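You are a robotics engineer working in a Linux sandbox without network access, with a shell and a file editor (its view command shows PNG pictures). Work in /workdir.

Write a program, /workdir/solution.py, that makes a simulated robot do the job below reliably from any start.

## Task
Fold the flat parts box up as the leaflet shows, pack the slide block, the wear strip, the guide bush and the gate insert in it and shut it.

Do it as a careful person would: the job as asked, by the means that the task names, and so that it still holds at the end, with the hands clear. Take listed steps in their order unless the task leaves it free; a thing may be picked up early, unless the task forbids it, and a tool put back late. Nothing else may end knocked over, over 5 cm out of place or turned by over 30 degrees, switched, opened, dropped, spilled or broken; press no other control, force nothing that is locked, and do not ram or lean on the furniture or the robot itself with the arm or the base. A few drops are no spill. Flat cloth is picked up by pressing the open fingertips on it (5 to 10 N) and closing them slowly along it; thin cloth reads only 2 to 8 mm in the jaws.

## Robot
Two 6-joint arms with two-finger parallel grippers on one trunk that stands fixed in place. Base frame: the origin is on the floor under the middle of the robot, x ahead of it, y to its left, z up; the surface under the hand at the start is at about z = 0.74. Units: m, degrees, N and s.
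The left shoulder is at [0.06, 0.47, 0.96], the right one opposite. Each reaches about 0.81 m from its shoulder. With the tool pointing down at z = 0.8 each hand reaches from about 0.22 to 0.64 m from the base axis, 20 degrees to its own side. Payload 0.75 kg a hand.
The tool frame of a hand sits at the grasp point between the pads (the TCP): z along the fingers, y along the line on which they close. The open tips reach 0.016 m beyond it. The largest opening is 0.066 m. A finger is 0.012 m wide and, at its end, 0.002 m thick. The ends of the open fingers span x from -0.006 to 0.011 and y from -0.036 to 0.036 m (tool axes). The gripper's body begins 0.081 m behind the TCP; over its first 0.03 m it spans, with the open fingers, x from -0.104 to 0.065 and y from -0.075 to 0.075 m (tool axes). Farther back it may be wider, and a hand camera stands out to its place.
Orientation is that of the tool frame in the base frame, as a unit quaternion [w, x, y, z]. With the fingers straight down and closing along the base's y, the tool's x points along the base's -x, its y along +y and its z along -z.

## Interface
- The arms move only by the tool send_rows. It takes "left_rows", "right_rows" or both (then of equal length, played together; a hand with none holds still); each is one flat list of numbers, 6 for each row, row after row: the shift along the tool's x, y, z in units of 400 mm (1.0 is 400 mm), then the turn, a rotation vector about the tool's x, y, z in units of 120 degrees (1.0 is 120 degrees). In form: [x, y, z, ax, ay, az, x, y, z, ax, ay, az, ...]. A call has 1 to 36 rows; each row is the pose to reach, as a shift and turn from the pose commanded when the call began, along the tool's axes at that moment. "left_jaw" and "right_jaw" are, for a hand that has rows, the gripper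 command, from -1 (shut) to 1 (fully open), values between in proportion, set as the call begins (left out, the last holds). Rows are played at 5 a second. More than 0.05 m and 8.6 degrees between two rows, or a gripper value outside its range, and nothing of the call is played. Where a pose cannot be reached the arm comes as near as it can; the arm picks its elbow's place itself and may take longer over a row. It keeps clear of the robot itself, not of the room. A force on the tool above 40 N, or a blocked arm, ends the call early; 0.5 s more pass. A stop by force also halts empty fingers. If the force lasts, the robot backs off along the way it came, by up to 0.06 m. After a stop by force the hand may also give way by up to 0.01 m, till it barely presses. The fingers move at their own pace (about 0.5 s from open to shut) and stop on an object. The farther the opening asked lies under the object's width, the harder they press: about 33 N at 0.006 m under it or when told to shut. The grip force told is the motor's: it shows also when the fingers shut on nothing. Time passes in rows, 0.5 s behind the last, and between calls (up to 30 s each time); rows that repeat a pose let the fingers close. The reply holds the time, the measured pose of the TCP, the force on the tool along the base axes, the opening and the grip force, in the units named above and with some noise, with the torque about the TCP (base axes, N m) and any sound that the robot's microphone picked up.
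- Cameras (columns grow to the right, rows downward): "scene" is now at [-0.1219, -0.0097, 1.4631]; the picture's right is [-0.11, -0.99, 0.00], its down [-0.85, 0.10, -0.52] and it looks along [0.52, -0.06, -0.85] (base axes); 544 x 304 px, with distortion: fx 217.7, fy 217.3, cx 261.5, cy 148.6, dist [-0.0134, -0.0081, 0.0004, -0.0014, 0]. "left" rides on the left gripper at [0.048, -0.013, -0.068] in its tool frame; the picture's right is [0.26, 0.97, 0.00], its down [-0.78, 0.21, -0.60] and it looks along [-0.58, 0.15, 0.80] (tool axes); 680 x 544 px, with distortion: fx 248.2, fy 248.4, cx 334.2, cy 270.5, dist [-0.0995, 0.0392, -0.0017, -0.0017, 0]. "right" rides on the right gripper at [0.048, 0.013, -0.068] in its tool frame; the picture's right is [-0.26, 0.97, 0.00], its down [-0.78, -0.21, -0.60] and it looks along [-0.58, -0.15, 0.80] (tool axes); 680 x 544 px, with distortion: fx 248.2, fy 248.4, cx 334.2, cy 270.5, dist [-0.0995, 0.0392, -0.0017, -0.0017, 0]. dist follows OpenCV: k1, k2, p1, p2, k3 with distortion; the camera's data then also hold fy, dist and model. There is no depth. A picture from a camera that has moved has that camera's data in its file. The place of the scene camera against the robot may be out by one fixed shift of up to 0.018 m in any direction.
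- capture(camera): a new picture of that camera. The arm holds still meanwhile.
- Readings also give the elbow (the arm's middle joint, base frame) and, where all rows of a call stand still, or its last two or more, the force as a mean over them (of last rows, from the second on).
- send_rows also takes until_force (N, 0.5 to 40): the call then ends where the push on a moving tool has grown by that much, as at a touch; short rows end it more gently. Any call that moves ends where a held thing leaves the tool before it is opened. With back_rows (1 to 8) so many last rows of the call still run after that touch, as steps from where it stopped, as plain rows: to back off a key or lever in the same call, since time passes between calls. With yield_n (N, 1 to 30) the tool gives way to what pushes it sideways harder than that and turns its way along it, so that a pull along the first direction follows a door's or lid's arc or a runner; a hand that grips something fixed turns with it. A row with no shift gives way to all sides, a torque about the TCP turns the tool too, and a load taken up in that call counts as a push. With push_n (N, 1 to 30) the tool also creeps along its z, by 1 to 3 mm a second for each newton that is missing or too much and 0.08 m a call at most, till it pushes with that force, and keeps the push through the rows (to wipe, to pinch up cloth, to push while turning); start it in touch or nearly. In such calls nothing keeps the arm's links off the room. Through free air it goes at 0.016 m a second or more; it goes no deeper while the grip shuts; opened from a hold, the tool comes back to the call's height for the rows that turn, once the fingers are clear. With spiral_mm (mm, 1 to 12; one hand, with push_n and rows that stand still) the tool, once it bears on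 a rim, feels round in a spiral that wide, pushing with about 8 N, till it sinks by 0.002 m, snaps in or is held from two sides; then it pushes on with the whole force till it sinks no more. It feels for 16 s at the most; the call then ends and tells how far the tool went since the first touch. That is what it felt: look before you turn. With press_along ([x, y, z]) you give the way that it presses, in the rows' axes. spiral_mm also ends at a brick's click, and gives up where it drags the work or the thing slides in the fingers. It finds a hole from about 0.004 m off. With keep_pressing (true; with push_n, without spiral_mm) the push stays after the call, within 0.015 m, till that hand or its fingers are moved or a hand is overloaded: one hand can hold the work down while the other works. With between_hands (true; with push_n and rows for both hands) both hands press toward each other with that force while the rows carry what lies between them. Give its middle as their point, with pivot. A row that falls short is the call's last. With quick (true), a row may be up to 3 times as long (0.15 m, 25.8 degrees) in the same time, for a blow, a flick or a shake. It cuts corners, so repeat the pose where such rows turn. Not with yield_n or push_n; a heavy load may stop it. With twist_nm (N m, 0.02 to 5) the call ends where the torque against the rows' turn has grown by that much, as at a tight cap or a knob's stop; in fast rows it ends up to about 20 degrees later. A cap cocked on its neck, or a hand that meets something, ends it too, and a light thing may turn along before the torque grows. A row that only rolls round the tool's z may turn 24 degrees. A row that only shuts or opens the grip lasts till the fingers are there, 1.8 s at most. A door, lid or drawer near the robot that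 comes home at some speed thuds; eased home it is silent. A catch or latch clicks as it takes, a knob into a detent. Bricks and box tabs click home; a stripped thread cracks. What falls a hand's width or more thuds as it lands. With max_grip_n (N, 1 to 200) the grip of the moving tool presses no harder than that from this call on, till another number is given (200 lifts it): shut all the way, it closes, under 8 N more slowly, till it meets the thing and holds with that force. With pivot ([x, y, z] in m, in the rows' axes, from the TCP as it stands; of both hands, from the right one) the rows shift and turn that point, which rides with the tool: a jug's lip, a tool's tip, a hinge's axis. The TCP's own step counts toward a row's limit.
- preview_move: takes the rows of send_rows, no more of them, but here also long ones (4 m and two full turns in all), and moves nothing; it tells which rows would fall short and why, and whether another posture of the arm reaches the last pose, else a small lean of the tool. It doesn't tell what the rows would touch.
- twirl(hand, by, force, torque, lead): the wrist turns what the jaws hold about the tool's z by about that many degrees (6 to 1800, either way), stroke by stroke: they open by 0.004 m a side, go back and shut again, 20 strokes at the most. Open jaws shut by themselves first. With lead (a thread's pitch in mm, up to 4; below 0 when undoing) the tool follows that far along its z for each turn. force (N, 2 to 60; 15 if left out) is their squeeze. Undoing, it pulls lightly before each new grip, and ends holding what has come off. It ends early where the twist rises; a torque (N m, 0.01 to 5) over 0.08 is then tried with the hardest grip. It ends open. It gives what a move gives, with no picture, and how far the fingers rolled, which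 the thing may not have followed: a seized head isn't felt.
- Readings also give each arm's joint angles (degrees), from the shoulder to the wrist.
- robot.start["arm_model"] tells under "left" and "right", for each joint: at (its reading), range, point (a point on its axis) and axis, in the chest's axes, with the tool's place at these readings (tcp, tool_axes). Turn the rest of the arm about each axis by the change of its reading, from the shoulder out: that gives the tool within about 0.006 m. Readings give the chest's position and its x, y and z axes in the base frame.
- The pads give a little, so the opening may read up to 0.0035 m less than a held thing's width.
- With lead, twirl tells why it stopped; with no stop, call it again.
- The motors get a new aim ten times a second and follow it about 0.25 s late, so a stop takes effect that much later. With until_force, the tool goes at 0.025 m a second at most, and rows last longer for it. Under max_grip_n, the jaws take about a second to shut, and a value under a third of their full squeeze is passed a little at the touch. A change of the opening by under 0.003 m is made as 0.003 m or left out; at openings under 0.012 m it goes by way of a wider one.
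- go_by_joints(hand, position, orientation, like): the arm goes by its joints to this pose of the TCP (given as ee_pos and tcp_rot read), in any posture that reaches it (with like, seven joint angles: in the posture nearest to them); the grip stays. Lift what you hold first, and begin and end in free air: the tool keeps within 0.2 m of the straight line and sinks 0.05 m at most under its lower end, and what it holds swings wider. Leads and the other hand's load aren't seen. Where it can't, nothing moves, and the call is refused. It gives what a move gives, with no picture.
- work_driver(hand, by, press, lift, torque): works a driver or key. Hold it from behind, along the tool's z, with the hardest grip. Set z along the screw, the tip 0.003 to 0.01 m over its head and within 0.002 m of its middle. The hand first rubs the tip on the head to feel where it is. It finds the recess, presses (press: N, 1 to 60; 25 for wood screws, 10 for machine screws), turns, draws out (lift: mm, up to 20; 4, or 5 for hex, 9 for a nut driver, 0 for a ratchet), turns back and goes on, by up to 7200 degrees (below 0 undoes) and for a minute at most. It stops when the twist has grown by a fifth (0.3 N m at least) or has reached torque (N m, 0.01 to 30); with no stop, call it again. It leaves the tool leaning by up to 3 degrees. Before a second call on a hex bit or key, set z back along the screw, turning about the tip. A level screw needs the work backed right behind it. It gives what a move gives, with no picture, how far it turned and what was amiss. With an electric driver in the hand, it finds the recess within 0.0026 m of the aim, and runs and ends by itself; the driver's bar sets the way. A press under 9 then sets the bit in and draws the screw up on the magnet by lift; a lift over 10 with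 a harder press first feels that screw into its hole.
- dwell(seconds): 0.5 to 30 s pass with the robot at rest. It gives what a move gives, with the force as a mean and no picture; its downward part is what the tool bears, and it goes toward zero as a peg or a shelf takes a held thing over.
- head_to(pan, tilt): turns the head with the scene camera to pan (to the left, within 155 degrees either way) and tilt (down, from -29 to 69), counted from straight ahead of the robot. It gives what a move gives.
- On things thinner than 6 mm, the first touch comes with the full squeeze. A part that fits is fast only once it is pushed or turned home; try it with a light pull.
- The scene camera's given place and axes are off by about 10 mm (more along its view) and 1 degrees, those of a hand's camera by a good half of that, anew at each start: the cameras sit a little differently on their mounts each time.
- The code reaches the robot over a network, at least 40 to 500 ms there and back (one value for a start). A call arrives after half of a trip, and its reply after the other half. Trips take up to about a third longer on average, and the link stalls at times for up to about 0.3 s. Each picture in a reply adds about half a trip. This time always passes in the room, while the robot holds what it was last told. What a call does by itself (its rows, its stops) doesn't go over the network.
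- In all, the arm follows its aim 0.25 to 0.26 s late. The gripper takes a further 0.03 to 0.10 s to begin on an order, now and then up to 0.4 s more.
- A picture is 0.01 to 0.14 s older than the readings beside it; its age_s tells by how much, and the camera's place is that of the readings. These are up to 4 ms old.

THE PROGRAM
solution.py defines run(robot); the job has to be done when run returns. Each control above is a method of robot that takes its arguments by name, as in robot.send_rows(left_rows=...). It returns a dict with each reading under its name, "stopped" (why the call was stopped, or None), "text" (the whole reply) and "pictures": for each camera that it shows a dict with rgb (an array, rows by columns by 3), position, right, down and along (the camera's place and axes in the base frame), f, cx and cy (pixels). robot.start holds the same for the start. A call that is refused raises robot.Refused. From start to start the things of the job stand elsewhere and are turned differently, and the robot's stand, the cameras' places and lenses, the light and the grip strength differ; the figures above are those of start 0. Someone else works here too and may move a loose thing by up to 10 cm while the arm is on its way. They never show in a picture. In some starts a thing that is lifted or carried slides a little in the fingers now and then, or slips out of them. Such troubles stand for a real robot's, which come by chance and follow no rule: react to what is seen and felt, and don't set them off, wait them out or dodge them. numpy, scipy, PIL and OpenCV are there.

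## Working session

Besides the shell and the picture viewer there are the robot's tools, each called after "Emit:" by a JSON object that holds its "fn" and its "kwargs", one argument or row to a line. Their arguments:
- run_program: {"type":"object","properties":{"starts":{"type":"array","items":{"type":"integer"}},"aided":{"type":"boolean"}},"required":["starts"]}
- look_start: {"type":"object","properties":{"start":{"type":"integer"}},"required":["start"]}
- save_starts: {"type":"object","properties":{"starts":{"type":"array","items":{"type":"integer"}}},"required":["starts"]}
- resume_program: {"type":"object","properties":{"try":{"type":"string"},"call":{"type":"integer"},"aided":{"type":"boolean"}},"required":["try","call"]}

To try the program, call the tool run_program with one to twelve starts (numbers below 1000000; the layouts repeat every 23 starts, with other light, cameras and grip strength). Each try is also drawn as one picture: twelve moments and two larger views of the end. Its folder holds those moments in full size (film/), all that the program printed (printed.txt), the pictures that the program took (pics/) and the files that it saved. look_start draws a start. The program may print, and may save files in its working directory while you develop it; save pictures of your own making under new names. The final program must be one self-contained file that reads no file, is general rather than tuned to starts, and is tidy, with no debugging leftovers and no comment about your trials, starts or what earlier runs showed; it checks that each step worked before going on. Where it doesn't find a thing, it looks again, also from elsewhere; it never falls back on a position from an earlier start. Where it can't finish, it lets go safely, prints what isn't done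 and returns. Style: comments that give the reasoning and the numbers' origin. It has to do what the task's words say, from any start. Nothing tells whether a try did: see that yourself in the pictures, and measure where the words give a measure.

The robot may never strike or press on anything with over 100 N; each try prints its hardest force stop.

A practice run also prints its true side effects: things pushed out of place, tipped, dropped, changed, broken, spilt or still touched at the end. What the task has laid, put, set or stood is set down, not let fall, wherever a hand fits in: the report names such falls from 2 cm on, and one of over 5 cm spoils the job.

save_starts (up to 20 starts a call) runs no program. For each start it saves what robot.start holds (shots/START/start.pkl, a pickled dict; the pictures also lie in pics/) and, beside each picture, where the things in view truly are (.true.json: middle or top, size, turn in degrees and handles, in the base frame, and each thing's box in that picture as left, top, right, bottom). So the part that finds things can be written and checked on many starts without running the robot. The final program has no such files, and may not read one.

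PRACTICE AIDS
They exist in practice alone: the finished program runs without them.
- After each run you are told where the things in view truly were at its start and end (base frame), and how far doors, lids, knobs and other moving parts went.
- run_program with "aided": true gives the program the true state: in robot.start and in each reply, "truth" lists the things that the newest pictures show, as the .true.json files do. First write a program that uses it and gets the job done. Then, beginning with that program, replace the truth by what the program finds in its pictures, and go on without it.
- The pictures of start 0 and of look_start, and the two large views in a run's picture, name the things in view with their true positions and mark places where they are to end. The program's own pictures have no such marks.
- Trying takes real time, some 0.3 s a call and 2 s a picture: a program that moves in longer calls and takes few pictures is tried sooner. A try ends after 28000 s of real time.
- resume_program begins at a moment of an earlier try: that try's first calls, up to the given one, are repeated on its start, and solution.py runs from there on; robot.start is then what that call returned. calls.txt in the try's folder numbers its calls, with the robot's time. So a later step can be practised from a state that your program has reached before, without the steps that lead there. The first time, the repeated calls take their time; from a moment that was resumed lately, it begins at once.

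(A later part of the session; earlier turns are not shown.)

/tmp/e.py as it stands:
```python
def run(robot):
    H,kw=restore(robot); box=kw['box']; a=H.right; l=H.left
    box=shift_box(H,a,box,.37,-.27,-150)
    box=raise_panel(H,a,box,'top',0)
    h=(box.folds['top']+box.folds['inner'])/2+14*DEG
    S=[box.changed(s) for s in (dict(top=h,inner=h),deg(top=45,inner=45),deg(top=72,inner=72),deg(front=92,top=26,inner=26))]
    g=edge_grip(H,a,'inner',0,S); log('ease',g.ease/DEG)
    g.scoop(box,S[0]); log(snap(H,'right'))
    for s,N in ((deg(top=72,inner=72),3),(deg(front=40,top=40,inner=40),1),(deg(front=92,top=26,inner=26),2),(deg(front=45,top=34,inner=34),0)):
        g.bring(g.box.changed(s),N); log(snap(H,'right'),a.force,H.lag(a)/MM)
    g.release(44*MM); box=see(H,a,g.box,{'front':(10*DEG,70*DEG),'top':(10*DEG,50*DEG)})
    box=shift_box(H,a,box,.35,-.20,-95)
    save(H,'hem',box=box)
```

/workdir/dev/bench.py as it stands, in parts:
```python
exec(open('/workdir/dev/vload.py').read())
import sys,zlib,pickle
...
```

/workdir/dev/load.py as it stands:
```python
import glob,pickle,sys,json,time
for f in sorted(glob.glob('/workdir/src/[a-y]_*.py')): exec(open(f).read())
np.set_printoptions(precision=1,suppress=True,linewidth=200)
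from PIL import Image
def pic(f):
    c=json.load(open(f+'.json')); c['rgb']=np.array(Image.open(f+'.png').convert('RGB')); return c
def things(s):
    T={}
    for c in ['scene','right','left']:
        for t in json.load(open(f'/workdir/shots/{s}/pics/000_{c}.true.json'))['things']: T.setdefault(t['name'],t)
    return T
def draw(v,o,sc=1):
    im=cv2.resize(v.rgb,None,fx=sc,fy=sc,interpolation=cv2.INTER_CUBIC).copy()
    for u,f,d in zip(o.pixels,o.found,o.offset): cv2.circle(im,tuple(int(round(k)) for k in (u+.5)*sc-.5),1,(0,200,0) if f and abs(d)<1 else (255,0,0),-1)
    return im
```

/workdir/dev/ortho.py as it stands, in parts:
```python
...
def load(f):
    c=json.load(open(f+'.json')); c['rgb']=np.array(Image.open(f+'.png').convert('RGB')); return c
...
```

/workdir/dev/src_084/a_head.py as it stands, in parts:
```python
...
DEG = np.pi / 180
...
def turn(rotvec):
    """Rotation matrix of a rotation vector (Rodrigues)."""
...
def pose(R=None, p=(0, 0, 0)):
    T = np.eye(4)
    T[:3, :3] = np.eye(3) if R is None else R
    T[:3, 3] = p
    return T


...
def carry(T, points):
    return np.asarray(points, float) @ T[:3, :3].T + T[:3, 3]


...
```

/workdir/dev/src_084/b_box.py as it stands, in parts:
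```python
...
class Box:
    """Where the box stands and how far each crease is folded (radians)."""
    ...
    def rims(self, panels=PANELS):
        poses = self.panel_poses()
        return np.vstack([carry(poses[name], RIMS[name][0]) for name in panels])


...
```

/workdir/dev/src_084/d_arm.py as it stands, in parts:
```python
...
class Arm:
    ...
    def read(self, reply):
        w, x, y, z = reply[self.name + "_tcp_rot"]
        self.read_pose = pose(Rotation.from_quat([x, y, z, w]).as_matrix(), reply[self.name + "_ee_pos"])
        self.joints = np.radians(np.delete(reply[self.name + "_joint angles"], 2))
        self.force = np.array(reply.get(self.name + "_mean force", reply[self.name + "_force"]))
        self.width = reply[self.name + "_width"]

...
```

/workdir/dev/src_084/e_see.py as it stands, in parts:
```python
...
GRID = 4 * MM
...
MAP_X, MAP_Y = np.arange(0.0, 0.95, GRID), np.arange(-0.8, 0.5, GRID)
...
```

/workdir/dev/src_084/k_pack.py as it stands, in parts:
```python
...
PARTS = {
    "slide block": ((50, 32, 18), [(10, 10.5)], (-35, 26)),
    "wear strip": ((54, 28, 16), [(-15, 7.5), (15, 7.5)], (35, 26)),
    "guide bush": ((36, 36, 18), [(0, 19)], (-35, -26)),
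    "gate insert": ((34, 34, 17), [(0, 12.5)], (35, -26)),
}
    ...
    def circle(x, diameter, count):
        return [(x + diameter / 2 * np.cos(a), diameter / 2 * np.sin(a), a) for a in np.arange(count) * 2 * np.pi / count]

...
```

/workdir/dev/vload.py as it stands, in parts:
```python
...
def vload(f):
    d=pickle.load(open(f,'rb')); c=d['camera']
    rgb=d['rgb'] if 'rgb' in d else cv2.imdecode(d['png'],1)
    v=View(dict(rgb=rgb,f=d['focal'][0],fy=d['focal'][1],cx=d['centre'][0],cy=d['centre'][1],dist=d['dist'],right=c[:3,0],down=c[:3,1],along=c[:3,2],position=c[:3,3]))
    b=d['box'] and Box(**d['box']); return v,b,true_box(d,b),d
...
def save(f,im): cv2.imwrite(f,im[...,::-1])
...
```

```bash
cd /workdir; cat dev/show.py; cat dev/e.py; cat dev/vload.py; ls runs/083_start125 | head -30
```

```text
#!/usr/bin/env python3
# show.py run[:start,start] [from step] [to step] [-v]
import sys,re,glob
a=[x for x in sys.argv[1:] if x!='-v']; verbose='-v' in sys.argv
run,_,st=a[0].partition(':'); lo=int(a[1]) if len(a)>1 else 0; hi=int(a[2]) if len(a)>2 else 99
for d in sorted(glob.glob(f'/workdir/runs/{int(run):03d}_*')):
    if st and re.sub(r'.*start','',d) not in st.split(','): continue
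    print('==',d[14:]); last={}; step=0; out=''
    for l in open(d+'/log.txt'):
        l=l.rstrip()
        m=re.match(r'STEP (\d+)',l)
        if m: step=int(m[1])
        def f(m):
            same=m[1] in last and abs(last[m[1]]-int(m[2]))<=1
            if not same: last[m[1]]=int(m[2])
            return '' if same else m[0]
        if not l.startswith('END'): l=re.sub(r' ([A-Z]{2,4})=(-?\d+)',f,l)
        if not lo<=step<=hi: continue
        if not verbose:
            if l.startswith('    .'): continue
            m=re.match(r'   route room (-?\d+)',l)
            if m and int(m[1])>3: continue
            if re.match(r'  seen \d+ fit (0\.[789]|1)\d* err -?[0-3] -?[0-3] -?[01] *\|[^=]*$',l) and not out.startswith(' slide'): continue
        out=l if not l.startswith(('  seen','   route')) or not out.startswith(' slide') else (' slide' if out!=' slide' or l.startswith('   route') else '')
        l=re.sub(r'(\d)\.\d(?=[ \]])',r'\1',l) if not verbose and 'zero' not in l and 'grip' not in l else l
        l=re.sub(r' +',' ',l).replace('[ ','[').replace('stops so far: ','').replace('the commanded pose is now the measured one','').replace('(the readings are from after the stop)','')
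        print(l[:190])
LAST=None; PEEK[0]=False
SAB={}
def sabotage(t):
    k=SAB[t.name]=SAB.get(t.name,0)+1
    if k>2: return
    rng=np.random.default_rng(int(t.hands.reply['time']*1000)); n=len(t.path); i=int(rng.uniform(0,1)*n*0.93)
    if i: t.hands.play(t.arm,t.path[:i])
    t.hands.play(t.arm,t.path[i:i+3],jaw=t.width+3*MM)
    R=t.hands.robot; R.dwell(seconds=1.0); R.capture(camera='scene'); p=R.all.get(t.name)
    log('  DROP',t.name,'row',i,'of',n,'from',inbox(JOB[0].box,t.path[i][:3,3]),'to',p and inbox(JOB[0].box,np.array(p['centre'])+JOB[0].off),p and 'tilt %s'%p['tilt'],p and p['centre'])
    raise Mishap('sabotage')
_pack=Job.pack
def _pack2(self,name):
    try: _pack(self,name)
    except GiveUp as why: log('PACK FAILED',name,why,self.hands.robot.all.get(name)); self.let_go(); self.park(self.hands.left)
Job.pack=_pack2
exec(open('/workdir/dev/load.py').read())
import os
def log(*a): pass
_d=open('/workdir/dev/dbg.py').read().replace("LOG=open('log.txt','w')","LOG=open('/dev/null','w')"); exec(_d)
def vload(f):
    d=pickle.load(open(f,'rb')); c=d['camera']
    rgb=d['rgb'] if 'rgb' in d else cv2.imdecode(d['png'],1)
    v=View(dict(rgb=rgb,f=d['focal'][0],fy=d['focal'][1],cx=d['centre'][0],cy=d['centre'][1],dist=d['dist'],right=c[:3,0],down=c[:3,1],along=c[:3,2],position=c[:3,3]))
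    b=d['box'] and Box(**d['box']); return v,b,true_box(d,b),d
def rview(run,m):
    c=m['camera']; rgb=cv2.imread(f"{run}/v{m['n']:04d}.jpg")[...,::-1].copy()
    v=View(dict(rgb=rgb,f=m['focal'][0],fy=m['focal'][1],cx=m['centre'][0],cy=m['centre'][1],dist=m['dist'],right=c[:3,0],down=c[:3,1],along=c[:3,2],position=c[:3,3])); v.n=m['n']; return v
def meta(run): return pickle.load(open(run+'/meta.pkl','rb'))
def overlay(v,box,k=1):
    im=cv2.resize(v.rgb,None,fx=k,fy=k,interpolation=cv2.INTER_CUBIC); o=Outline(v,box); o.snap(2)
    for p,f,d in zip(o.pixels,o.found,o.offset): cv2.circle(im,tuple(int(a) for a in (p+.5)*k),1,(0,255,0) if f and abs(d)<1.2 else (255,0,0),-1)
    return im
def save(f,im): cv2.imwrite(f,im[...,::-1])
def fitcases(pattern):
    import glob
    for run in sorted(glob.glob('/workdir/runs/'+pattern)):
        M=meta(run); V={m['n']:m for m in M['views']}
        for f in M['fits']:
            if f['true'] and f['views']: yield run,f,(lambda run=run,f=f,V=V:[rview(run,V[n]) for n in f['views']]),Box(**f['prior']),Box(**f['got']),Box(**f['true']).changed(shift=M['off'])
calls.txt
film
film.png
log.txt
meta.pkl
pics
printed.txt
solution.py
step01.ck
step02.ck
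step03.ck
step04.ck
step05.ck
step06.ck
step07.ck
step08.ck
step09.ck
step10.ck
step11.ck
step12.ck
step13.ck
step14.ck
step15.ck
step16.ck
step17.ck
v0004.jpg
v0007.jpg
v0010.jpg
v0013.jpg
v0016.jpg
```

```bash
cd /workdir; python3 dev/show.py 83:125,131,132 13 16 | grep -v -E "^ ?(seen|route|slide)" | cut -c1-150 | awk '/STEP|==/{print;next} {print}' > /tmp/o.txt; wc /tmp/o.txt; grep -n -E "==|STEP|PACK FAILED" /tmp/o.txt | cut -c1-110
```

```text
  919 11594 52478 /tmp/o.txt
1:== 083_start125
2:STEP 13 pack the slide block call 687 t=1157 real 1737
82:PACK FAILED slide block the slide block is not in the box {'name': 'slide block', 'centre': [0.334, 0.039, 
83:STEP 14 pack the wear strip call 1060 t=1830 real 2970
166:STEP 15 pack the guide bush call 1355 t=2482 real 4548
189:STEP 16 pack the gate insert call 1464 t=2681 real 4863
250:== 083_start131
251:STEP 13 pack the slide block call 767 t=1142 real 1870
297:STEP 14 pack the wear strip call 958 t=1435 real 2443
370:PACK FAILED wear strip the wear strip is not in the box {'name': 'wear strip', 'centre': [0.363, 0.032, 0.
371:STEP 15 pack the guide bush call 1286 t=1990 real 3842
450:STEP 16 pack the gate insert call 1570 t=2543 real 5091
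492:== 083_start132
493:STEP 13 pack the slide block call 702 t=1021 real 1608
717:PACK FAILED slide block the slide block is not in the box {'name': 'slide block', 'centre': [0.386, -0.113
718:STEP 14 pack the wear strip call 1383 t=2316 real 5918
798:PACK FAILED wear strip the wear strip is not in the box {'name': 'wear strip', 'centre': [0.386, 0.049, 0.
799:STEP 15 pack the guide bush call 1737 t=2848 real 6514
846:STEP 16 pack the gate insert call 1958 t=3216 real 6929
```

```bash
sed -n '2,50p' /tmp/o.txt | cut -c1-170; echo ...; sed -n '297,335p' /tmp/o.txt| cut -c1-170; echo ...; sed -n '718,765p' /tmp/o.txt | cut -c1-170
```

```text
STEP 13 pack the slide block call 687 t=1157 real 1737
 parts 691 insert 0.83 [-163 -149 20] e2 z0 | block 0.80 [-224 -210 21] e2 z0 | bush 0.79 [-291 -144 21] e1 z0
 parts 694 block 0.82 [-224 -210 21] e2 z0 | insert 0.82 [-162 -148 20] e1 z0 | bush 0.77 [-290 -144 21] e2 z0
 parts 697 block 0.87 [-226 -209 21] e1 z0 | bush 0.86 [-292 -142 21] e2 z0 | insert 0.84 [-163 -148 20] e0 z0
 left ease 6 room 8 w 32 lean 22
 width 31 [-3 -3 -0]
 DROP slide block row 7 of 17 from [-142. -107 103. ] to [-135 -115 28. ] tilt 90 [0.4, 0.065, 0.768]
 MISHAP sabotage
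 parts 725 strip 0.84 [-227 -84 20] e1 z0 | insert 0.80 [-162 -149 20] e0 z0
 parts 728 insert 0.84 [-161 -149 20] e1 z0 | bush 0.79 [-290 -145 21] e1 z0
 parts 731 strip 0.78 [-226 -85 20] e2 z0 | insert 0.75 [-162 -150 20] e2 z0
 parts 734 strip 0.86 [-227 -84 20] e1 z0 | bush 0.79 [-290 -145 21] e1 z0
 parts 737 insert 0.81 [-164 -149 20] e1 z0
 parts 740 strip 0.70 [-227 -82 20] e1 z0
 parts 743 strip 0.86 [-227 -84 20] e1 z0 | insert 0.81 [-163 -150 20] e1 z0
 parts 746
 parts 749
 parts 752 bush 0.85 [-288 -144 21] e2 z0
 parts 755
 truly [401 63 768. ] 90
 fallen 0.69 [405 67 768] tilt 69
 shove [400 63 783] [-32 -12. 0. ] merit 20.0
 press [-1 -0 -8]
 parts 775 strip 0.84 [-226 -84 20] e2 z0 | bush 0.78 [-290 -146 21] e2 z0 | insert 0.76 [-161 -149 20] e1 z0 | block 0.72 [-93 -99 10] e5 z-6
 parts 778 strip 0.83 [-227 -84 20] e2 z0 | insert 0.78 [-162 -149 20] e0 z0 | block 0.74 [-93 -98 10] e4 z-6
 parts 781 insert 0.86 [-163 -150 20] e1 z0 | block 0.77 [-96 -97 10] e4 z-6
 left ease 6 room 7 w 32 lean 22
 MISHAP a finger has come down on something beside the slide block
 parts 800 strip 0.85 [-232 -91 20] e0 z0 | block 0.78 [-98 -106 10] e3 z-5 | insert 0.78 [-167 -157 20] e1 z0
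 parts 803 insert 0.79 [-167 -157 20] e0 z0 | strip 0.79 [-230 -93 20] e3 z0 | block 0.73 [-99 -107 10] e2 z-5
 parts 806 insert 0.86 [-169 -157 20] e2 z0 | block 0.73 [-100 -104 10] e5 z-5
 left ease 9 room 2 w 32 lean 28
 MISHAP a finger has come down on something beside the slide block
 parts 825 strip 0.84 [-231 -92 20] e2 z0 | block 0.79 [-98 -107 10] e3 z-5 | insert 0.79 [-167 -156 20] e1 z0
 parts 828 insert 0.80 [-167 -157 20] e1 z0 | strip 0.79 [-231 -93 20] e2 z0 | block 0.72 [-100 -106 10] e3 z-5
 shove [373 29 759] [-26 22 -0. ] merit 20.0
 press [-1 4 -12]
 parts 848 strip 0.85 [-232 -91 20] e1 z0 | block 0.80 [-92 -110 10] e3 z-5 | insert 0.79 [-167 -156 20] e1 z0
 parts 851 strip 0.80 [-231 -92 20] e2 z0 | insert 0.80 [-167 -157 20] e1 z0 | block 0.74 [-93 -110 10] e3 z-5
 parts 854 insert 0.86 [-168 -157 20] e1 z0 | block 0.77 [-94 -107 10] e5 z-5
 left ease 9 room 2 w 32 lean 28
 MISHAP a finger has come down on something beside the slide block
 parts 870 strip 0.85 [-231 -92 20] e2 z0 | block 0.80 [-92 -110 10] e3 z-5 | insert 0.79 [-167 -157 20] e1 z0
 parts 873 strip 0.80 [-231 -92 20] e2 z0 | insert 0.79 [-168 -158 20] e1 z0 | block 0.73 [-93 -111 10] e2 z-5
 parts 876 insert 0.86 [-168 -157 20] e1 z0 | block 0.76 [-94 -108 10] e5 z-5
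 left ease 9 room 2 w 32 lean 28
 MISHAP a finger has come down on something beside the slide block
 parts 894 strip 0.85 [-231 -91 20] e1 z0 | block 0.81 [-91 -110 10] e3 z-5 | insert 0.78 [-167 -156 20] e1 z0
 parts 897 strip 0.79 [-230 -92 20] e2 z0 | insert 0.79 [-167 -157 20] e1 z0 | block 0.74 [-93 -110 10] e3 z-5
...
STEP 14 pack the wear strip call 958 t=1435 real 2443
 parts 962 strip 0.84 [-222 -164 20] e2 z0 | bush 0.77 [-162 -102 21] e1 z0 | insert 0.76 [-287 -101 20] e1 z0
 parts 965 strip 0.84 [-222 -164 20] e2 z0 | bush 0.80 [-162 -101 21] e2 z0 | insert 0.76 [-287 -100 20] e2 z0
 parts 968 strip 0.85 [-222 -164 20] e2 z0 | bush 0.84 [-162 -101 21] e2 z0 | block 0.82 [-281 -106 21] e279 z9
 left ease 6 room 9 w 28 lean 22
 width 27 [-2 0 -1]
 DROP wear strip row 6 of 17 from [-124 -94. 103. ] to [-119 -96 26. ] tilt 90 [0.395, 0.035, 0.766]
 MISHAP sabotage
 parts 998 bush 0.78 [-162 -102 21] e1 z0 | insert 0.76 [-286 -99 20] e2 z0 | block 0.74 [-35 29 10] e2 z-2
 parts 1001 bush 0.77 [-162 -102 21] e1 z0 | insert 0.77 [-287 -100 20] e1 z0
 parts 1004
 parts 1007 insert 0.77 [-288 -100 20] e1 z0
 parts 1010 block 0.79 [-36 28 10] e1 z-2 | bush 0.78 [-162 -102 21] e1 z0
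 parts 1013 bush 0.78 [-171 -102 10] e9 z-11
 parts 1016 insert 0.80 [-287 -99 20] e2 z0 | bush 0.77 [-162 -102 21] e1 z0
 parts 1019
 parts 1022
 parts 1025
 parts 1028 block 0.73 [-36 29 10] e2 z-2
 truly [397 37. 766. ] 90
 fallen 0.75 [399 37 765] tilt 86
 shove [398 36 779. ] [-32 -12. 0. ] merit 20.0
 press [-0 -0 -5]
 parts 1045 strip 0.81 [-104 -83 9] e4 z-8 | block 0.80 [-36 29 10] e2 z-2 | bush 0.76 [-168 -98 21] e2 z0 | insert 0.76 [-294 -92 20] e2 z0
 parts 1048 bush 0.78 [-168 -98 21] e2 z0 | strip 0.73 [-106 -82 9] e5 z-8 | insert 0.73 [-294 -92 20] e2 z0 | block 0.72 [-37 29 10] e3 z-2
 MISHAP there is no way to take the wear strip to its place
 parts 1059 strip 0.83 [-104 -83 9] e3 z-8 | block 0.79 [-37 28 10] e1 z-2 | insert 0.78 [-294 -92 20] e2 z0 | bush 0.76 [-169 -99 21] e1 z0
 parts 1062 bush 0.78 [-168 -98 21] e2 z0 | strip 0.76 [-106 -83 9] e4 z-8 | insert 0.74 [-293 -92 20] e2 z0 | block 0.71 [-37 29 10] e3 z-2
 MISHAP there is no way to take the wear strip to its place
 parts 1073 strip 0.83 [-104 -83 9] e3 z-8 | block 0.79 [-36 28 10] e1 z-2 | insert 0.78 [-293 -92 20] e2 z0 | bush 0.75 [-169 -98 21] e2 z0
 parts 1076 bush 0.78 [-169 -99 21] e1 z0 | strip 0.76 [-106 -82 9] e4 z-8 | insert 0.73 [-293 -92 20] e2 z0 | block 0.71 [-37 29 10] e3 z-2
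 shove [385 17 757] [-17 30 -0. ] merit 20.0
 press [1 5 -11]
 parts 1093 block 0.81 [-36 28 10] e1 z-2 | strip 0.79 [-100 -83 9] e4 z-6 | insert 0.79 [-296 -87 20] e2 z0 | bush 0.76 [-172 -97 21] e1 z0
 parts 1096 bush 0.79 [-172 -97 21] e1 z0 | insert 0.74 [-296 -87 20] e2 z0 | strip 0.74 [-100 -82 9] e5 z-6 | block 0.72 [-37 29 10] e2 z-2
 MISHAP there is no way to take the wear strip to its place
 parts 1107 insert 0.79 [-297 -88 20] e2 z0 | strip 0.79 [-100 -84 9] e4 z-6 | block 0.77 [-36 27 10] e0 z-2 | bush 0.75 [-173 -97 21] e1 z0
 parts 1110 bush 0.78 [-172 -97 21] e1 z0 | strip 0.75 [-100 -83 9] e5 z-6 | insert 0.74 [-296 -88 20] e2 z0 | block 0.71 [-36 28 10] e1 z-2
 MISHAP there is no way to take the wear strip to its place
...
STEP 14 pack the wear strip call 1383 t=2316 real 5918
 parts 1387 strip 0.87 [-272 -283 20] e2 z0 | bush 0.80 [-249 -198 21] e3 z0 | insert 0.80 [-360 -259 20] e2 z0
 parts 1390 strip 0.87 [-271 -282 20] e3 z0 | bush 0.83 [-250 -197 21] e4 z0 | insert 0.79 [-361 -258 20] e2 z0
 parts 1393 strip 0.88 [-272 -283 20] e2 z0 | insert 0.82 [-360 -259 20] e2 z0
 left ease 3 room 3 w 28 lean 34
 width 27 [-2 1. 0]
 DROP wear strip row 6 of 23 from [-180 -203 75] to [-197. -215 18. ] tilt 20 [0.414, 0.142, 0.758]
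 MISHAP sabotage
 parts 1415 bush 0.81 [-249 -198 21] e3 z0 | strip 0.81 [-196 -212 9] e3 z-9
 parts 1418 strip 0.80 [-195 -212 9] e4 z-9 | bush 0.79 [-249 -198 21] e3 z0
 parts 1421 strip 0.85 [-194 -213 9] e3 z-9 | bush 0.78 [-249 -198 21] e2 z0
 left ease 3 room 3 w 28 lean 34
 MISHAP a finger has come down on something beside the wear strip
 parts 1436 strip 0.83 [-196 -212 9] e3 z-9 | bush 0.80 [-250 -197 21] e3 z0
 parts 1439 strip 0.81 [-195 -214 20] e3 z2 | bush 0.79 [-249 -198 21] e3 z0 | insert 0.70 [-360 -257 20] e4 z0
 parts 1442 strip 0.85 [-195 -213 9] e4 z-9 | bush 0.78 [-248 -198 21] e3 z0
 parts 1445 strip 0.85 [-195 -213 9] e4 z-9 | bush 0.78 [-249 -198 21] e3 z0
 left ease 3 room 3 w 28 lean 34
 MISHAP a finger has come down on something beside the wear strip
 parts 1463 strip 0.83 [-196 -212 9] e4 z-9 | bush 0.80 [-250 -198 21] e3 z0
 parts 1466 strip 0.82 [-195 -215 20] e3 z2 | bush 0.79 [-250 -198 21] e3 z0 | insert 0.71 [-360 -259 20] e3 z0
 shove [411 145 768. ] [-17 -30 -0. ] merit 20.0
 press [0 0 -3. ]
 press [0 0 -7]
 parts 1486 strip 0.84 [-193 -210 9] e4 z-8 | bush 0.79 [-251 -197 21] e3 z0
 parts 1489 bush 0.81 [-251 -197 21] e3 z0 | strip 0.77 [-193 -210 9] e4 z-8 | insert 0.75 [-362 -256 20] e3 z0
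 parts 1492 strip 0.85 [-193 -211 9] e3 z-8 | bush 0.79 [-251 -198 21] e2 z0
 left ease 3 room 3 w 28 lean 34
 STOP 1, the hardest at 40 N / stopped in row 1 (left hand): the force on the tool passed its limit at 40 N ; 
 MISHAP stopped in row 1 (left hand): the force on the tool passed its limit at 40 N ; 
 parts 1513 strip 0.84 [-194 -210 9] e3 z-8 | bush 0.79 [-252 -197 21] e2 z0
 parts 1516 strip 0.83 [-193 -210 9] e4 z-8 | bush 0.79 [-251 -198 21] e2 z0 | insert 0.68 [-361 -257 20] e4 z0
 parts 1519 strip 0.85 [-192 -211 9] e4 z-8 | bush 0.79 [-251 -198 21] e2 z0
 left ease 3 room 3 w 28 lean 34
 STOP 2, the hardest at 57 N / stopped in row 1 (left hand): the force on the tool passed its limit at 57 N ; 
 MISHAP stopped in row 1 (left hand): the force on the tool passed its limit at 57 N ; 
 parts 1539 strip 0.83 [-195 -212 9] e3 z-8 | bush 0.80 [-251 -197 21] e2 z0
 parts 1542 strip 0.83 [-195 -213 9] e4 z-8 | bush 0.79 [-251 -197 21] e2 z0 | insert 0.68 [-362 -257 20] e3 z0
 shove [412 143 757] [-6 -34 -0. ] merit 20.0
 press [-1 1 -12]
 parts 1562 strip 0.84 [-195 -214 9] e4 z-8 | bush 0.80 [-252 -197 21] e3 z0
 parts 1565 bush 0.81 [-252 -197 21] e3 z0 | strip 0.76 [-195 -214 9] e4 z-8 | insert 0.73 [-364 -257 20] e2 z0
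 parts 1568 strip 0.85 [-194 -215 9] e4 z-8 | bush 0.78 [-252 -198 21] e2 z0
 left ease 3 room 3 w 28 lean 34
 STOP 3, the hardest at 57 N / stopped in row 1 (left hand): the force on the tool passed its limit at 46 N ; 
 MISHAP stopped in row 1 (left hand): the force on the tool passed its limit at 46 N ; 
 parts 1589 strip 0.85 [-199 -213 9] e3 z-8 | bush 0.81 [-255 -195 21] e1 z0
 parts 1592 strip 0.82 [-198 -213 9] e4 z-8 | bush 0.80 [-254 -194 21] e2 z0 | insert 0.69 [-364 -255 20] e3 z0
```

```bash
cd /workdir; cat > dev/leftpics.py <<'E'
import sys,glob,cv2,json,numpy as np
rows=[]
for s in sys.argv[2:]:
    d='/workdir/runs/%s_start%s'%(sys.argv[1],s)
    fs=sorted(glob.glob(d+'/pics/*left*.png'),key=lambda f:int(f.split('/')[-1].split('_')[0]))
    fs=[f for f in fs if int(f.split('/')[-1].split('_')[0])>300]
    tiles=[]
    for f in fs[:24]:
        im=cv2.resize(cv2.imread(f)[20:420,110:570],(200,174),interpolation=cv2.INTER_AREA)
        cv2.putText(im,s+':'+f.split('/')[-1].split('_')[0],(3,14),0,0.5,(0,0,255),1); tiles.append(im)
    while len(tiles)%8: tiles.append(0*tiles[0])
    rows+=[np.hstack(tiles[i:i+8]) for i in range(0,len(tiles),8)]
cv2.imwrite('/workdir/pics/left.png',np.vstack(rows))
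E
python3 dev/leftpics.py 084 203 207; cp pics/left.png pics/left_a.png;  python3 dev/leftpics.py 084 210 211
```

```text
(no output)
```

View /workdir/pics/left_a.png

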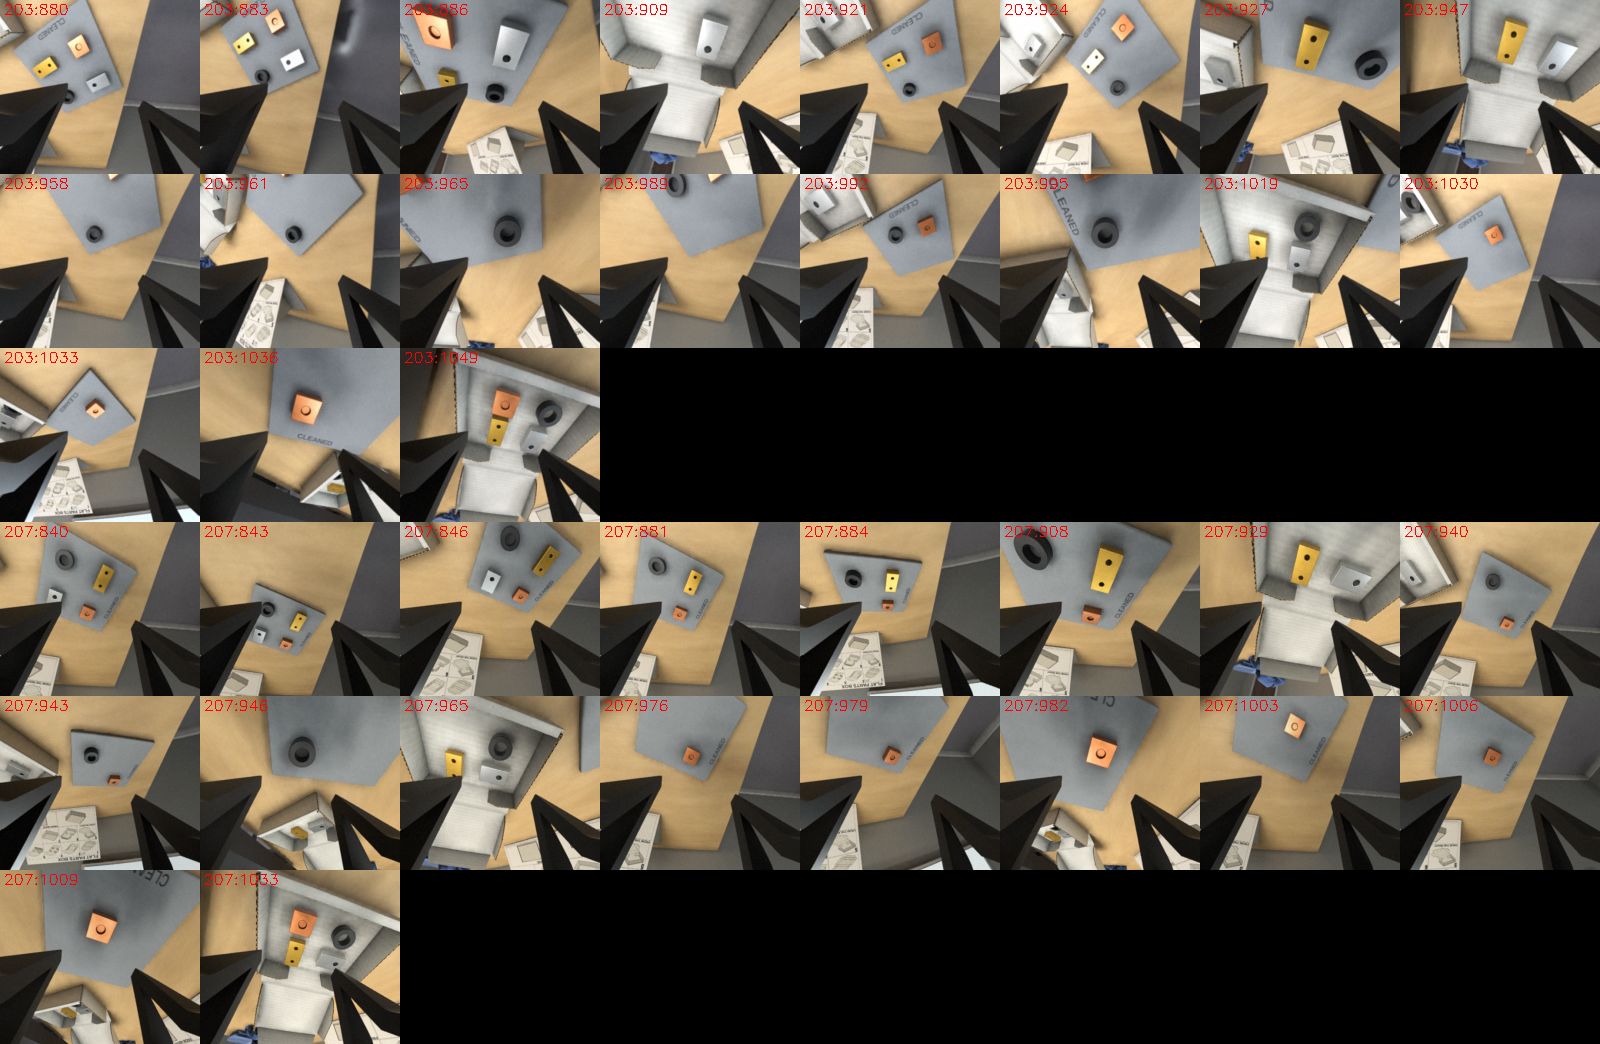

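View /workdir/pics/left.png

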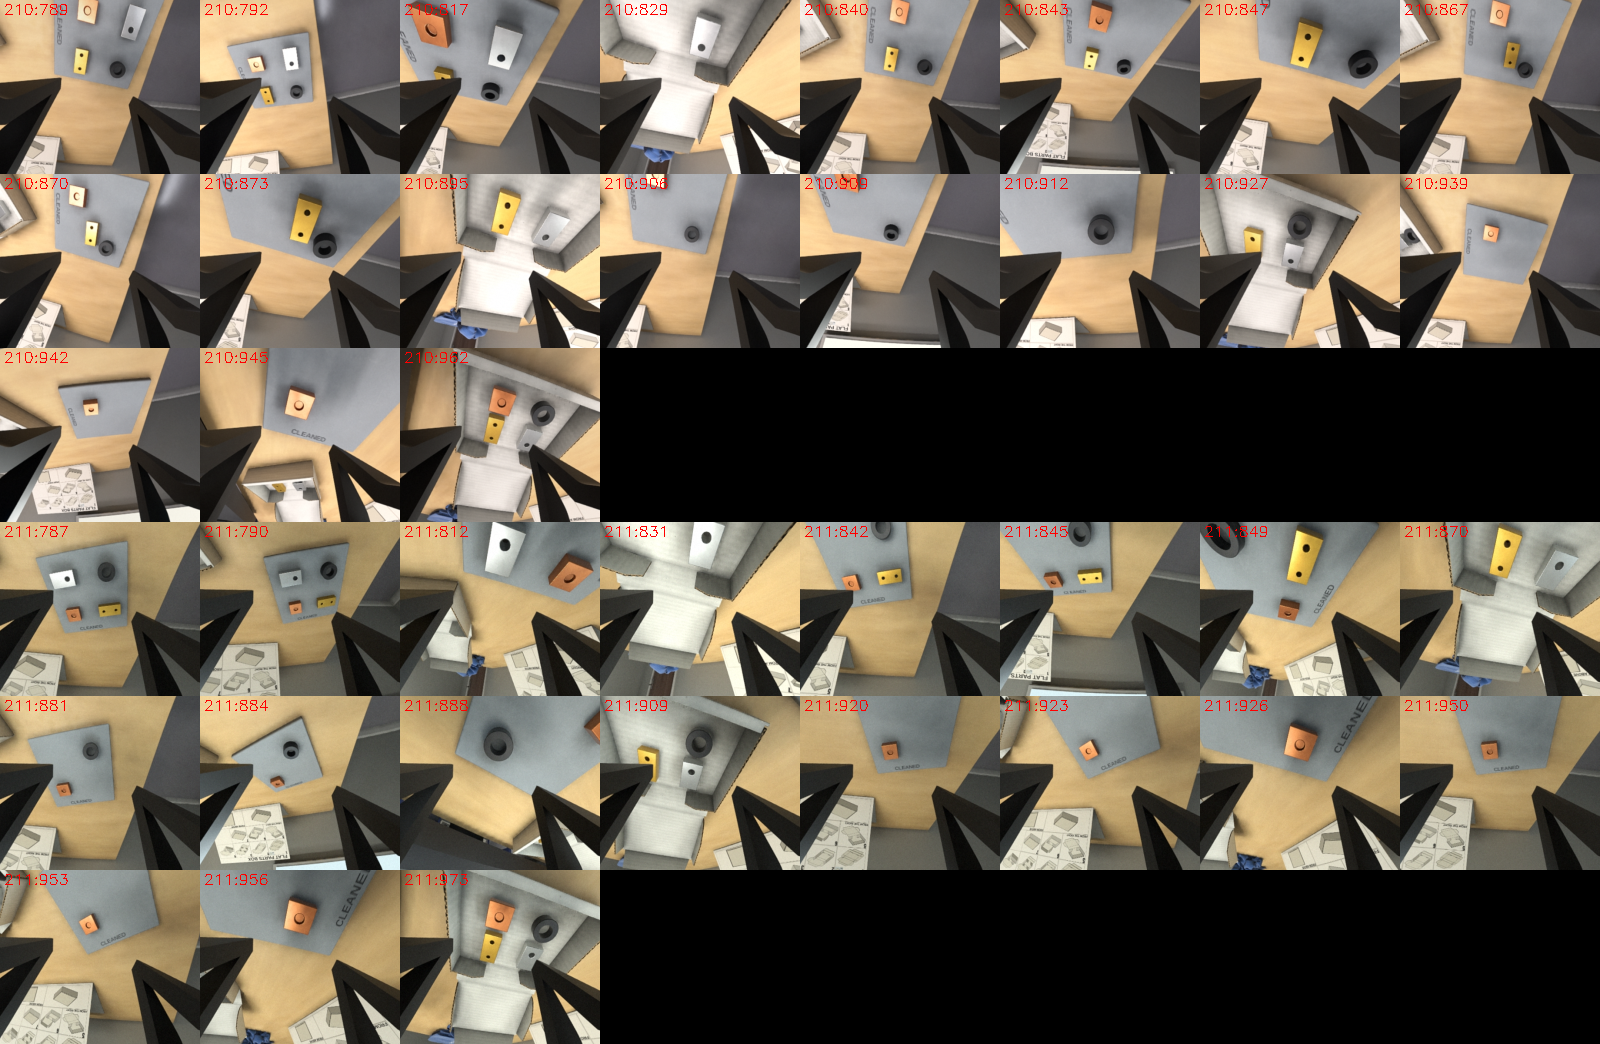

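```bash
cd /workdir; cat dev/dbg.py; cat dev/x.sh; cat dev/load.py; python3 - <<'E'
import json,glob
f=sorted(glob.glob('/workdir/shots/*/*scene*.true.json')+glob.glob('/workdir/shots/*/pics/*scene*.true.json'))[0]
d=json.load(open(f)); 
for t in (d if isinstance(d,list) else d.get('things',d)):
    if 'board' in str(t): print(t)
E
```

```text
import pickle, time, json, base64, zlib, traceback
np.set_printoptions(precision=1,suppress=True,linewidth=200)
LOG=open('log.txt','w')
def log(*a,**k): print(*a,file=LOG,**k); LOG.flush()
SHORT={'right side':'RS','left side':'LS','back wall':'BW','front wall':'FW','wall top':'WT','inner wall':'IW','right back ear':'RBE','left back ear':'LBE','right front ear':'RFE','left front ear':'LFE','lid':'LID','lid flap':'FLAP','right lid wing':'RW','left lid wing':'LW'}
TRUE={'right side':'right side','left side':'left side','back wall':'back','front wall':'front','wall top':'top','inner wall':'inner','right back ear':'right back ear','left back ear':'left back ear','right front ear':'right front ear','left front ear':'left front ear','lid':'lid','lid flap':'flap','right lid wing':'right wing','left lid wing':'left wing'}
ABB={TRUE[k]:v for k,v in SHORT.items()}
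def tstr(r):
    o=[]
    T={t['name'].replace('flat parts box','').strip():t for t in r.get('truth') or []}
    if '' in T: t=T['']; o.append('[%.0f %.0f %.0f y%d t%s]'%(*(np.array(t['centre'])*1000),t['yaw'],t['tilt']))
    o+=['%s=%d'%(SHORT[n],round(T[n]['now'])) for n in SHORT if n in T and abs(T[n]['now'])>1.5]
    return ' '.join(o)
def true_box(r,old=None):
    T={t['name'].replace('flat parts box','').strip():t for t in r.get('truth') or []}
    if '' not in T: return old
    t=T['']; yaw=t['yaw']*DEG
    f=dict(old.folds) if old else {}
    f.update({TRUE[n]:t['now']*DEG for n,t in T.items() if n in TRUE})
    return Box(T['']['centre'][0],T['']['centre'][1],yaw,f)
class Count:
    def __init__(s,r,n=0): s.r=r; s.n=n; s.start=r.start; s.Refused=r.Refused; s.truth=r.start; s.all={}; s.aided=bool(r.start.get('truth'))
    def __getattr__(s,k):
        f=getattr(s.r,k)
        def g(**kw):
            try: r=f(**kw)
            except s.Refused as e: log('   REFUSED',k,str(e)[:200]); raise
            s.n+=1
            if r.get('truth') and k=='capture': s.truth=r; s.all.update({t['name']:t for t in r['truth']})
            for x in r.get('text','').split('\n'):
                if any(k in x.lower() for k in ('click','sound','heard','thud','crack')): log('   SOUND',s.n,x[:200])
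            return r
        return g
def inbox(box,p): return carry(inverse(box.frame),p)/MM
def fing(a,box,side=-1): return 'B%s A%s w%.1f'%(inbox(box,carry(a.tool,finger(-side,a.width)))[1:],inbox(box,carry(a.tool,finger(side,a.width)))[1:],a.width/MM)
def bstr(b): return '[%.1f %.1f y%.1f] '%(b.x/MM,b.y/MM,b.yaw/DEG)+' '.join('%s=%d'%(SHORT[k],round(b.folds[n]/DEG)) for k,n in TRUE.items() if abs(b.folds[n])>1.5*DEG)
def bdict(b): return b and dict(x=b.x,y=b.y,yaw=b.yaw,folds=dict(b.folds))
META=[]; FITS=[]; JOB=[None]
def keep(H,v,cam):
    v.n=H.robot.n; cv2.imwrite('v%04d.jpg'%v.n,v.rgb[...,::-1],[cv2.IMWRITE_JPEG_QUALITY,94,cv2.IMWRITE_JPEG_SAMPLING_FACTOR,cv2.IMWRITE_JPEG_SAMPLING_FACTOR_444])
    META.append(dict(n=v.n,cam=cam,focal=v.focal,centre=v.centre,dist=v.dist,camera=v.camera,truth=H.robot.truth.get('truth'),box=JOB[0] and bdict(JOB[0].box)))
def dump(job): pickle.dump(dict(views=META,fits=FITS,off=getattr(job,'off',None)),open('meta.pkl','wb'))
VERBOSE=[False]; PEEK=[True]; LAST=None; CK={}
def peek(H,arm):
    if not (H.robot.aided and PEEK[0]): return ''
    H.robot.capture(camera=arm.name); return tstr(H.robot.truth)
def tips(f,what):
    a=f.arm; o=[]
    for sd in (-f.side,f.side):
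        p=carry(a.tool,finger(sd,a.width))-f.pin; o.append('(%.1f %.1f)'%((p@f.out-f.inset)/MM,(p[2]+CARD)/MM))
    log('    .',what,'A',o[0],'B',o[1],'w %.1f g %.1f'%(a.width/MM,f.hands.reply[a.name+'_grasp_force']),a.force,peek(f.hands,a) if VERBOSE[0] else '')
def calibrated(job):
    t=true_box(job.hands.robot.truth)
    job.off=np.array([job.box.x-t.x,job.box.y-t.y,0]) if t else np.zeros(3); log('OFF',job.off/MM,'scene err',job.scene_error[:3,3]/MM,rotvec_of(job.scene_error[:3,:3])/DEG)
def judged(job,box,outcomes,least):
    R=job.hands.robot; t=true_box(dict(truth=list(R.all.values())),box) if R.aided else None
    unsure=outcomes[0]
    FITS.append(dict(views=[v.n for v in job.views[-3:] if hasattr(v,'n')],prior=bdict(job.box),unsure=unsure,outcomes=outcomes,got=bdict(box),fit=box.fit,true=bdict(t)))
    doubt=' doubt %.1f'%(box.doubt/DEG) if unsure else ''
    if t is None or t is box: log('  seen',R.n,'fit %.2f'%box.fit+doubt,'|',bstr(box) if unsure else bstr(box).split(']')[0]+']'); return box
    t=t.changed(shift=job.off); e=np.array([box.x-t.x,box.y-t.y])/MM; de={n:(box.folds[n]-t.folds[n])/DEG for n in CREASES}
    bad=np.hypot(*e)>12 or abs(wrap(box.yaw-t.yaw))>4*DEG or max(map(abs,de.values()))>10
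    log('  seen',R.n,'fit %.2f'%box.fit+doubt,'err %.0f %.0f %.0f'%(*e,wrap(box.yaw-t.yaw)/DEG),' '.join('%s%+d'%(ABB[n],d) for n,d in de.items() if abs(d)>3.5),'WRONG' if bad else '','|',bstr(t) if unsure or bad else bstr(t).split(']')[0]+']')
    return box
def news(r): return ' / '.join(x for x in r['text'].split('\n') if x and not x.startswith(('left_','right_','time:','chest ','head pan','left joints allow','right joints allow')))[:230]
def checkpoint(job,what):
    H=job.hands; k=[w for w,_ in job.steps()].index(what); log('STEP',k,what,'call',H.robot.n,'t=%.0f'%H.reply['time'],'real %.0f'%(time.time()-T0))
    if job.bench is None: return
    d=dict(step=k,n=H.robot.n,key=np.r_[H.left.joints,H.right.joints],arms=[{**vars(a),'goal':vars(a.goal)} for a in H.arms],box=bdict(job.box),bare=np.packbits(job.bench.distance>0),
           more={k:v for k,v in vars(job).items() if k not in ('hands','box','bench','views')},all=H.robot.all)
    open('step%02d.ck'%k,'wb').write(zlib.compress(pickle.dumps(d))); dump(job)
T0=time.time()
def begin(job,robot):
    JOB[0]=job; H=job.hands; H.robot=Count(robot)
    if robot.start['time']<1: return job,0
    key=np.r_[H.left.joints,H.right.joints]
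    d=min((pickle.loads(zlib.decompress(base64.b64decode(c))) for c in CK.values()),key=lambda d:np.abs(d['key']-key).max()); log('resumed, key off %.2f deg'%(np.abs(d['key']-key).max()/DEG))
    H.robot.n=d['n']; H.robot.all=d['all']
    for a,v in zip(H.arms,d['arms']): vars(a).update(v); a.goal=Push(**v['goal'])
    vars(job).update(d['more']); job.box=Box(**d['box']); job.bench=Bench.__new__(Bench)
    bare=np.unpackbits(d['bare'])[:len(MAP_X)*len(MAP_Y)].reshape(len(MAP_X),-1)
    job.bench.distance=(cv2.distanceTransform(bare,cv2.DIST_L2,5)-cv2.distanceTransform(1-bare,cv2.DIST_L2,5))*GRID
    job.views=[H.look(H.right)]
    return job,d['step']
def finish(job,left):
    H=job.hands; H.robot.capture(camera='scene'); log('END','DONE' if not left else 'FAILED','t=%.0f'%H.reply['time'],'real %.0f'%(time.time()-T0),tstr(H.robot.truth)); dump(job)
def hand_gap(H):
    (a,ra),(b,rb)=[hand_balls(x.tool,x.width) for x in H.arms]
    return (np.linalg.norm(a[:,None]-b,axis=2)-ra[:,None]-rb).min()
def parted(job,seen):
    A=job.hands.robot.all; o=[]
    for n,T in seen.items():
        e='' if n not in A else ' e%.0f z%.0f'%(np.linalg.norm((T[:3,3]-job.off-A[n]['centre'])[:2])/MM,(T[2,3]-A[n]['centre'][2])/MM)
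        o.append('%s %.2f [%.0f %.0f %.0f]%s'%(n.split()[1],scores[n],*inbox(job.box,T[:3,3]),e))
    log('  parts',job.hands.robot.n,' | '.join(o))
#!/bin/bash
# x.sh [checkpoints...] : sources + debug helpers + dev/e.py
cd /workdir; for f in src/[a-y]_*.py dev/dbg.py dev/e.py; do cat $f; echo; echo; done > solution.py
for c in "$@"; do echo "CK['$c']='$(base64 -w0 $c)'" >> solution.py; python3 -c "import pickle,zlib;print('$c','resume call',pickle.loads(zlib.decompress(open('$c','rb').read()))['n'])"; done
python3 -m py_compile solution.py && rm -rf __pycache__; python3 -m pyflakes solution.py 2>/dev/null | grep -i undefined
import glob,pickle,sys,json,time
for f in sorted(glob.glob('/workdir/src/[a-y]_*.py')): exec(open(f).read())
np.set_printoptions(precision=1,suppress=True,linewidth=200)
from PIL import Image
def pic(f):
    c=json.load(open(f+'.json')); c['rgb']=np.array(Image.open(f+'.png').convert('RGB')); return c
def things(s):
    T={}
    for c in ['scene','right','left']:
        for t in json.load(open(f'/workdir/shots/{s}/pics/000_{c}.true.json'))['things']: T.setdefault(t['name'],t)
    return T
def draw(v,o,sc=1):
    im=cv2.resize(v.rgb,None,fx=sc,fy=sc,interpolation=cv2.INTER_CUBIC).copy()
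    for u,f,d in zip(o.pixels,o.found,o.offset): cv2.circle(im,tuple(int(round(k)) for k in (u+.5)*sc-.5),1,(0,200,0) if f and abs(d)<1 else (255,0,0),-1)
    return im
{'name': 'grey kit board', 'centre': [0.449, 0.123, 0.746], 'size': [0.19, 0.2, 0.012], 'yaw': 160.0, 'tilt': 0, 'foot_top_z': [0.74, 0.752], 'box': [184, 101, 245, 147]}
```

```bash
cd /workdir; cat > /tmp/bm.py <<'E'
exec(open('/workdir/dev/vload.py').read())
tiles=[]
for s in range(125,137):
    d=pickle.loads(zlib.decompress(open(f'/workdir/runs/083_start{s}/step13.ck','rb').read()))
    bare=np.unpackbits(d['bare'])[:len(MAP_X)*len(MAP_Y)].reshape(len(MAP_X),-1)
    im=np.repeat((bare*120+60).astype(np.uint8)[...,None],3,2); k=3
    im=cv2.resize(im,None,fx=k,fy=k,interpolation=cv2.INTER_NEAREST)
    def px(p): return np.round(((np.asarray(p)[...,:2]-[MAP_X[0],MAP_Y[0]])/GRID+.5)*k)[...,::-1].astype(np.int32)
    off=d['more']['off']
    for n,t in d['all'].items():
        if 'board' in n or n in PARTS:
            T=pose(turn(Z*t['yaw']*DEG),np.array(t['centre'])+off); sz=np.array(t['size'])
            cv2.polylines(im,[px(carry(T,[sz*(a,b,0) for a,b in((.5,.5),(.5,-.5),(-.5,-.5),(-.5,.5))]))],True,(255,0,0),1)
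    for p in px(Box(**d['box']).rims()): cv2.circle(im,tuple(map(int,p)),1,(0,0,255),-1)
    a,b=px([0.18,-0.2]),px([0.66,0.38]); tiles.append(im[a[1]:b[1],a[0]:b[0]][::-1,::-1][:350,:400])
save('/workdir/pics/bm.png',np.vstack([np.hstack(tiles[i:i+4]) for i in (0,4,8)]))
E
python3 /tmp/bm.py
```

```text
(no output)
```

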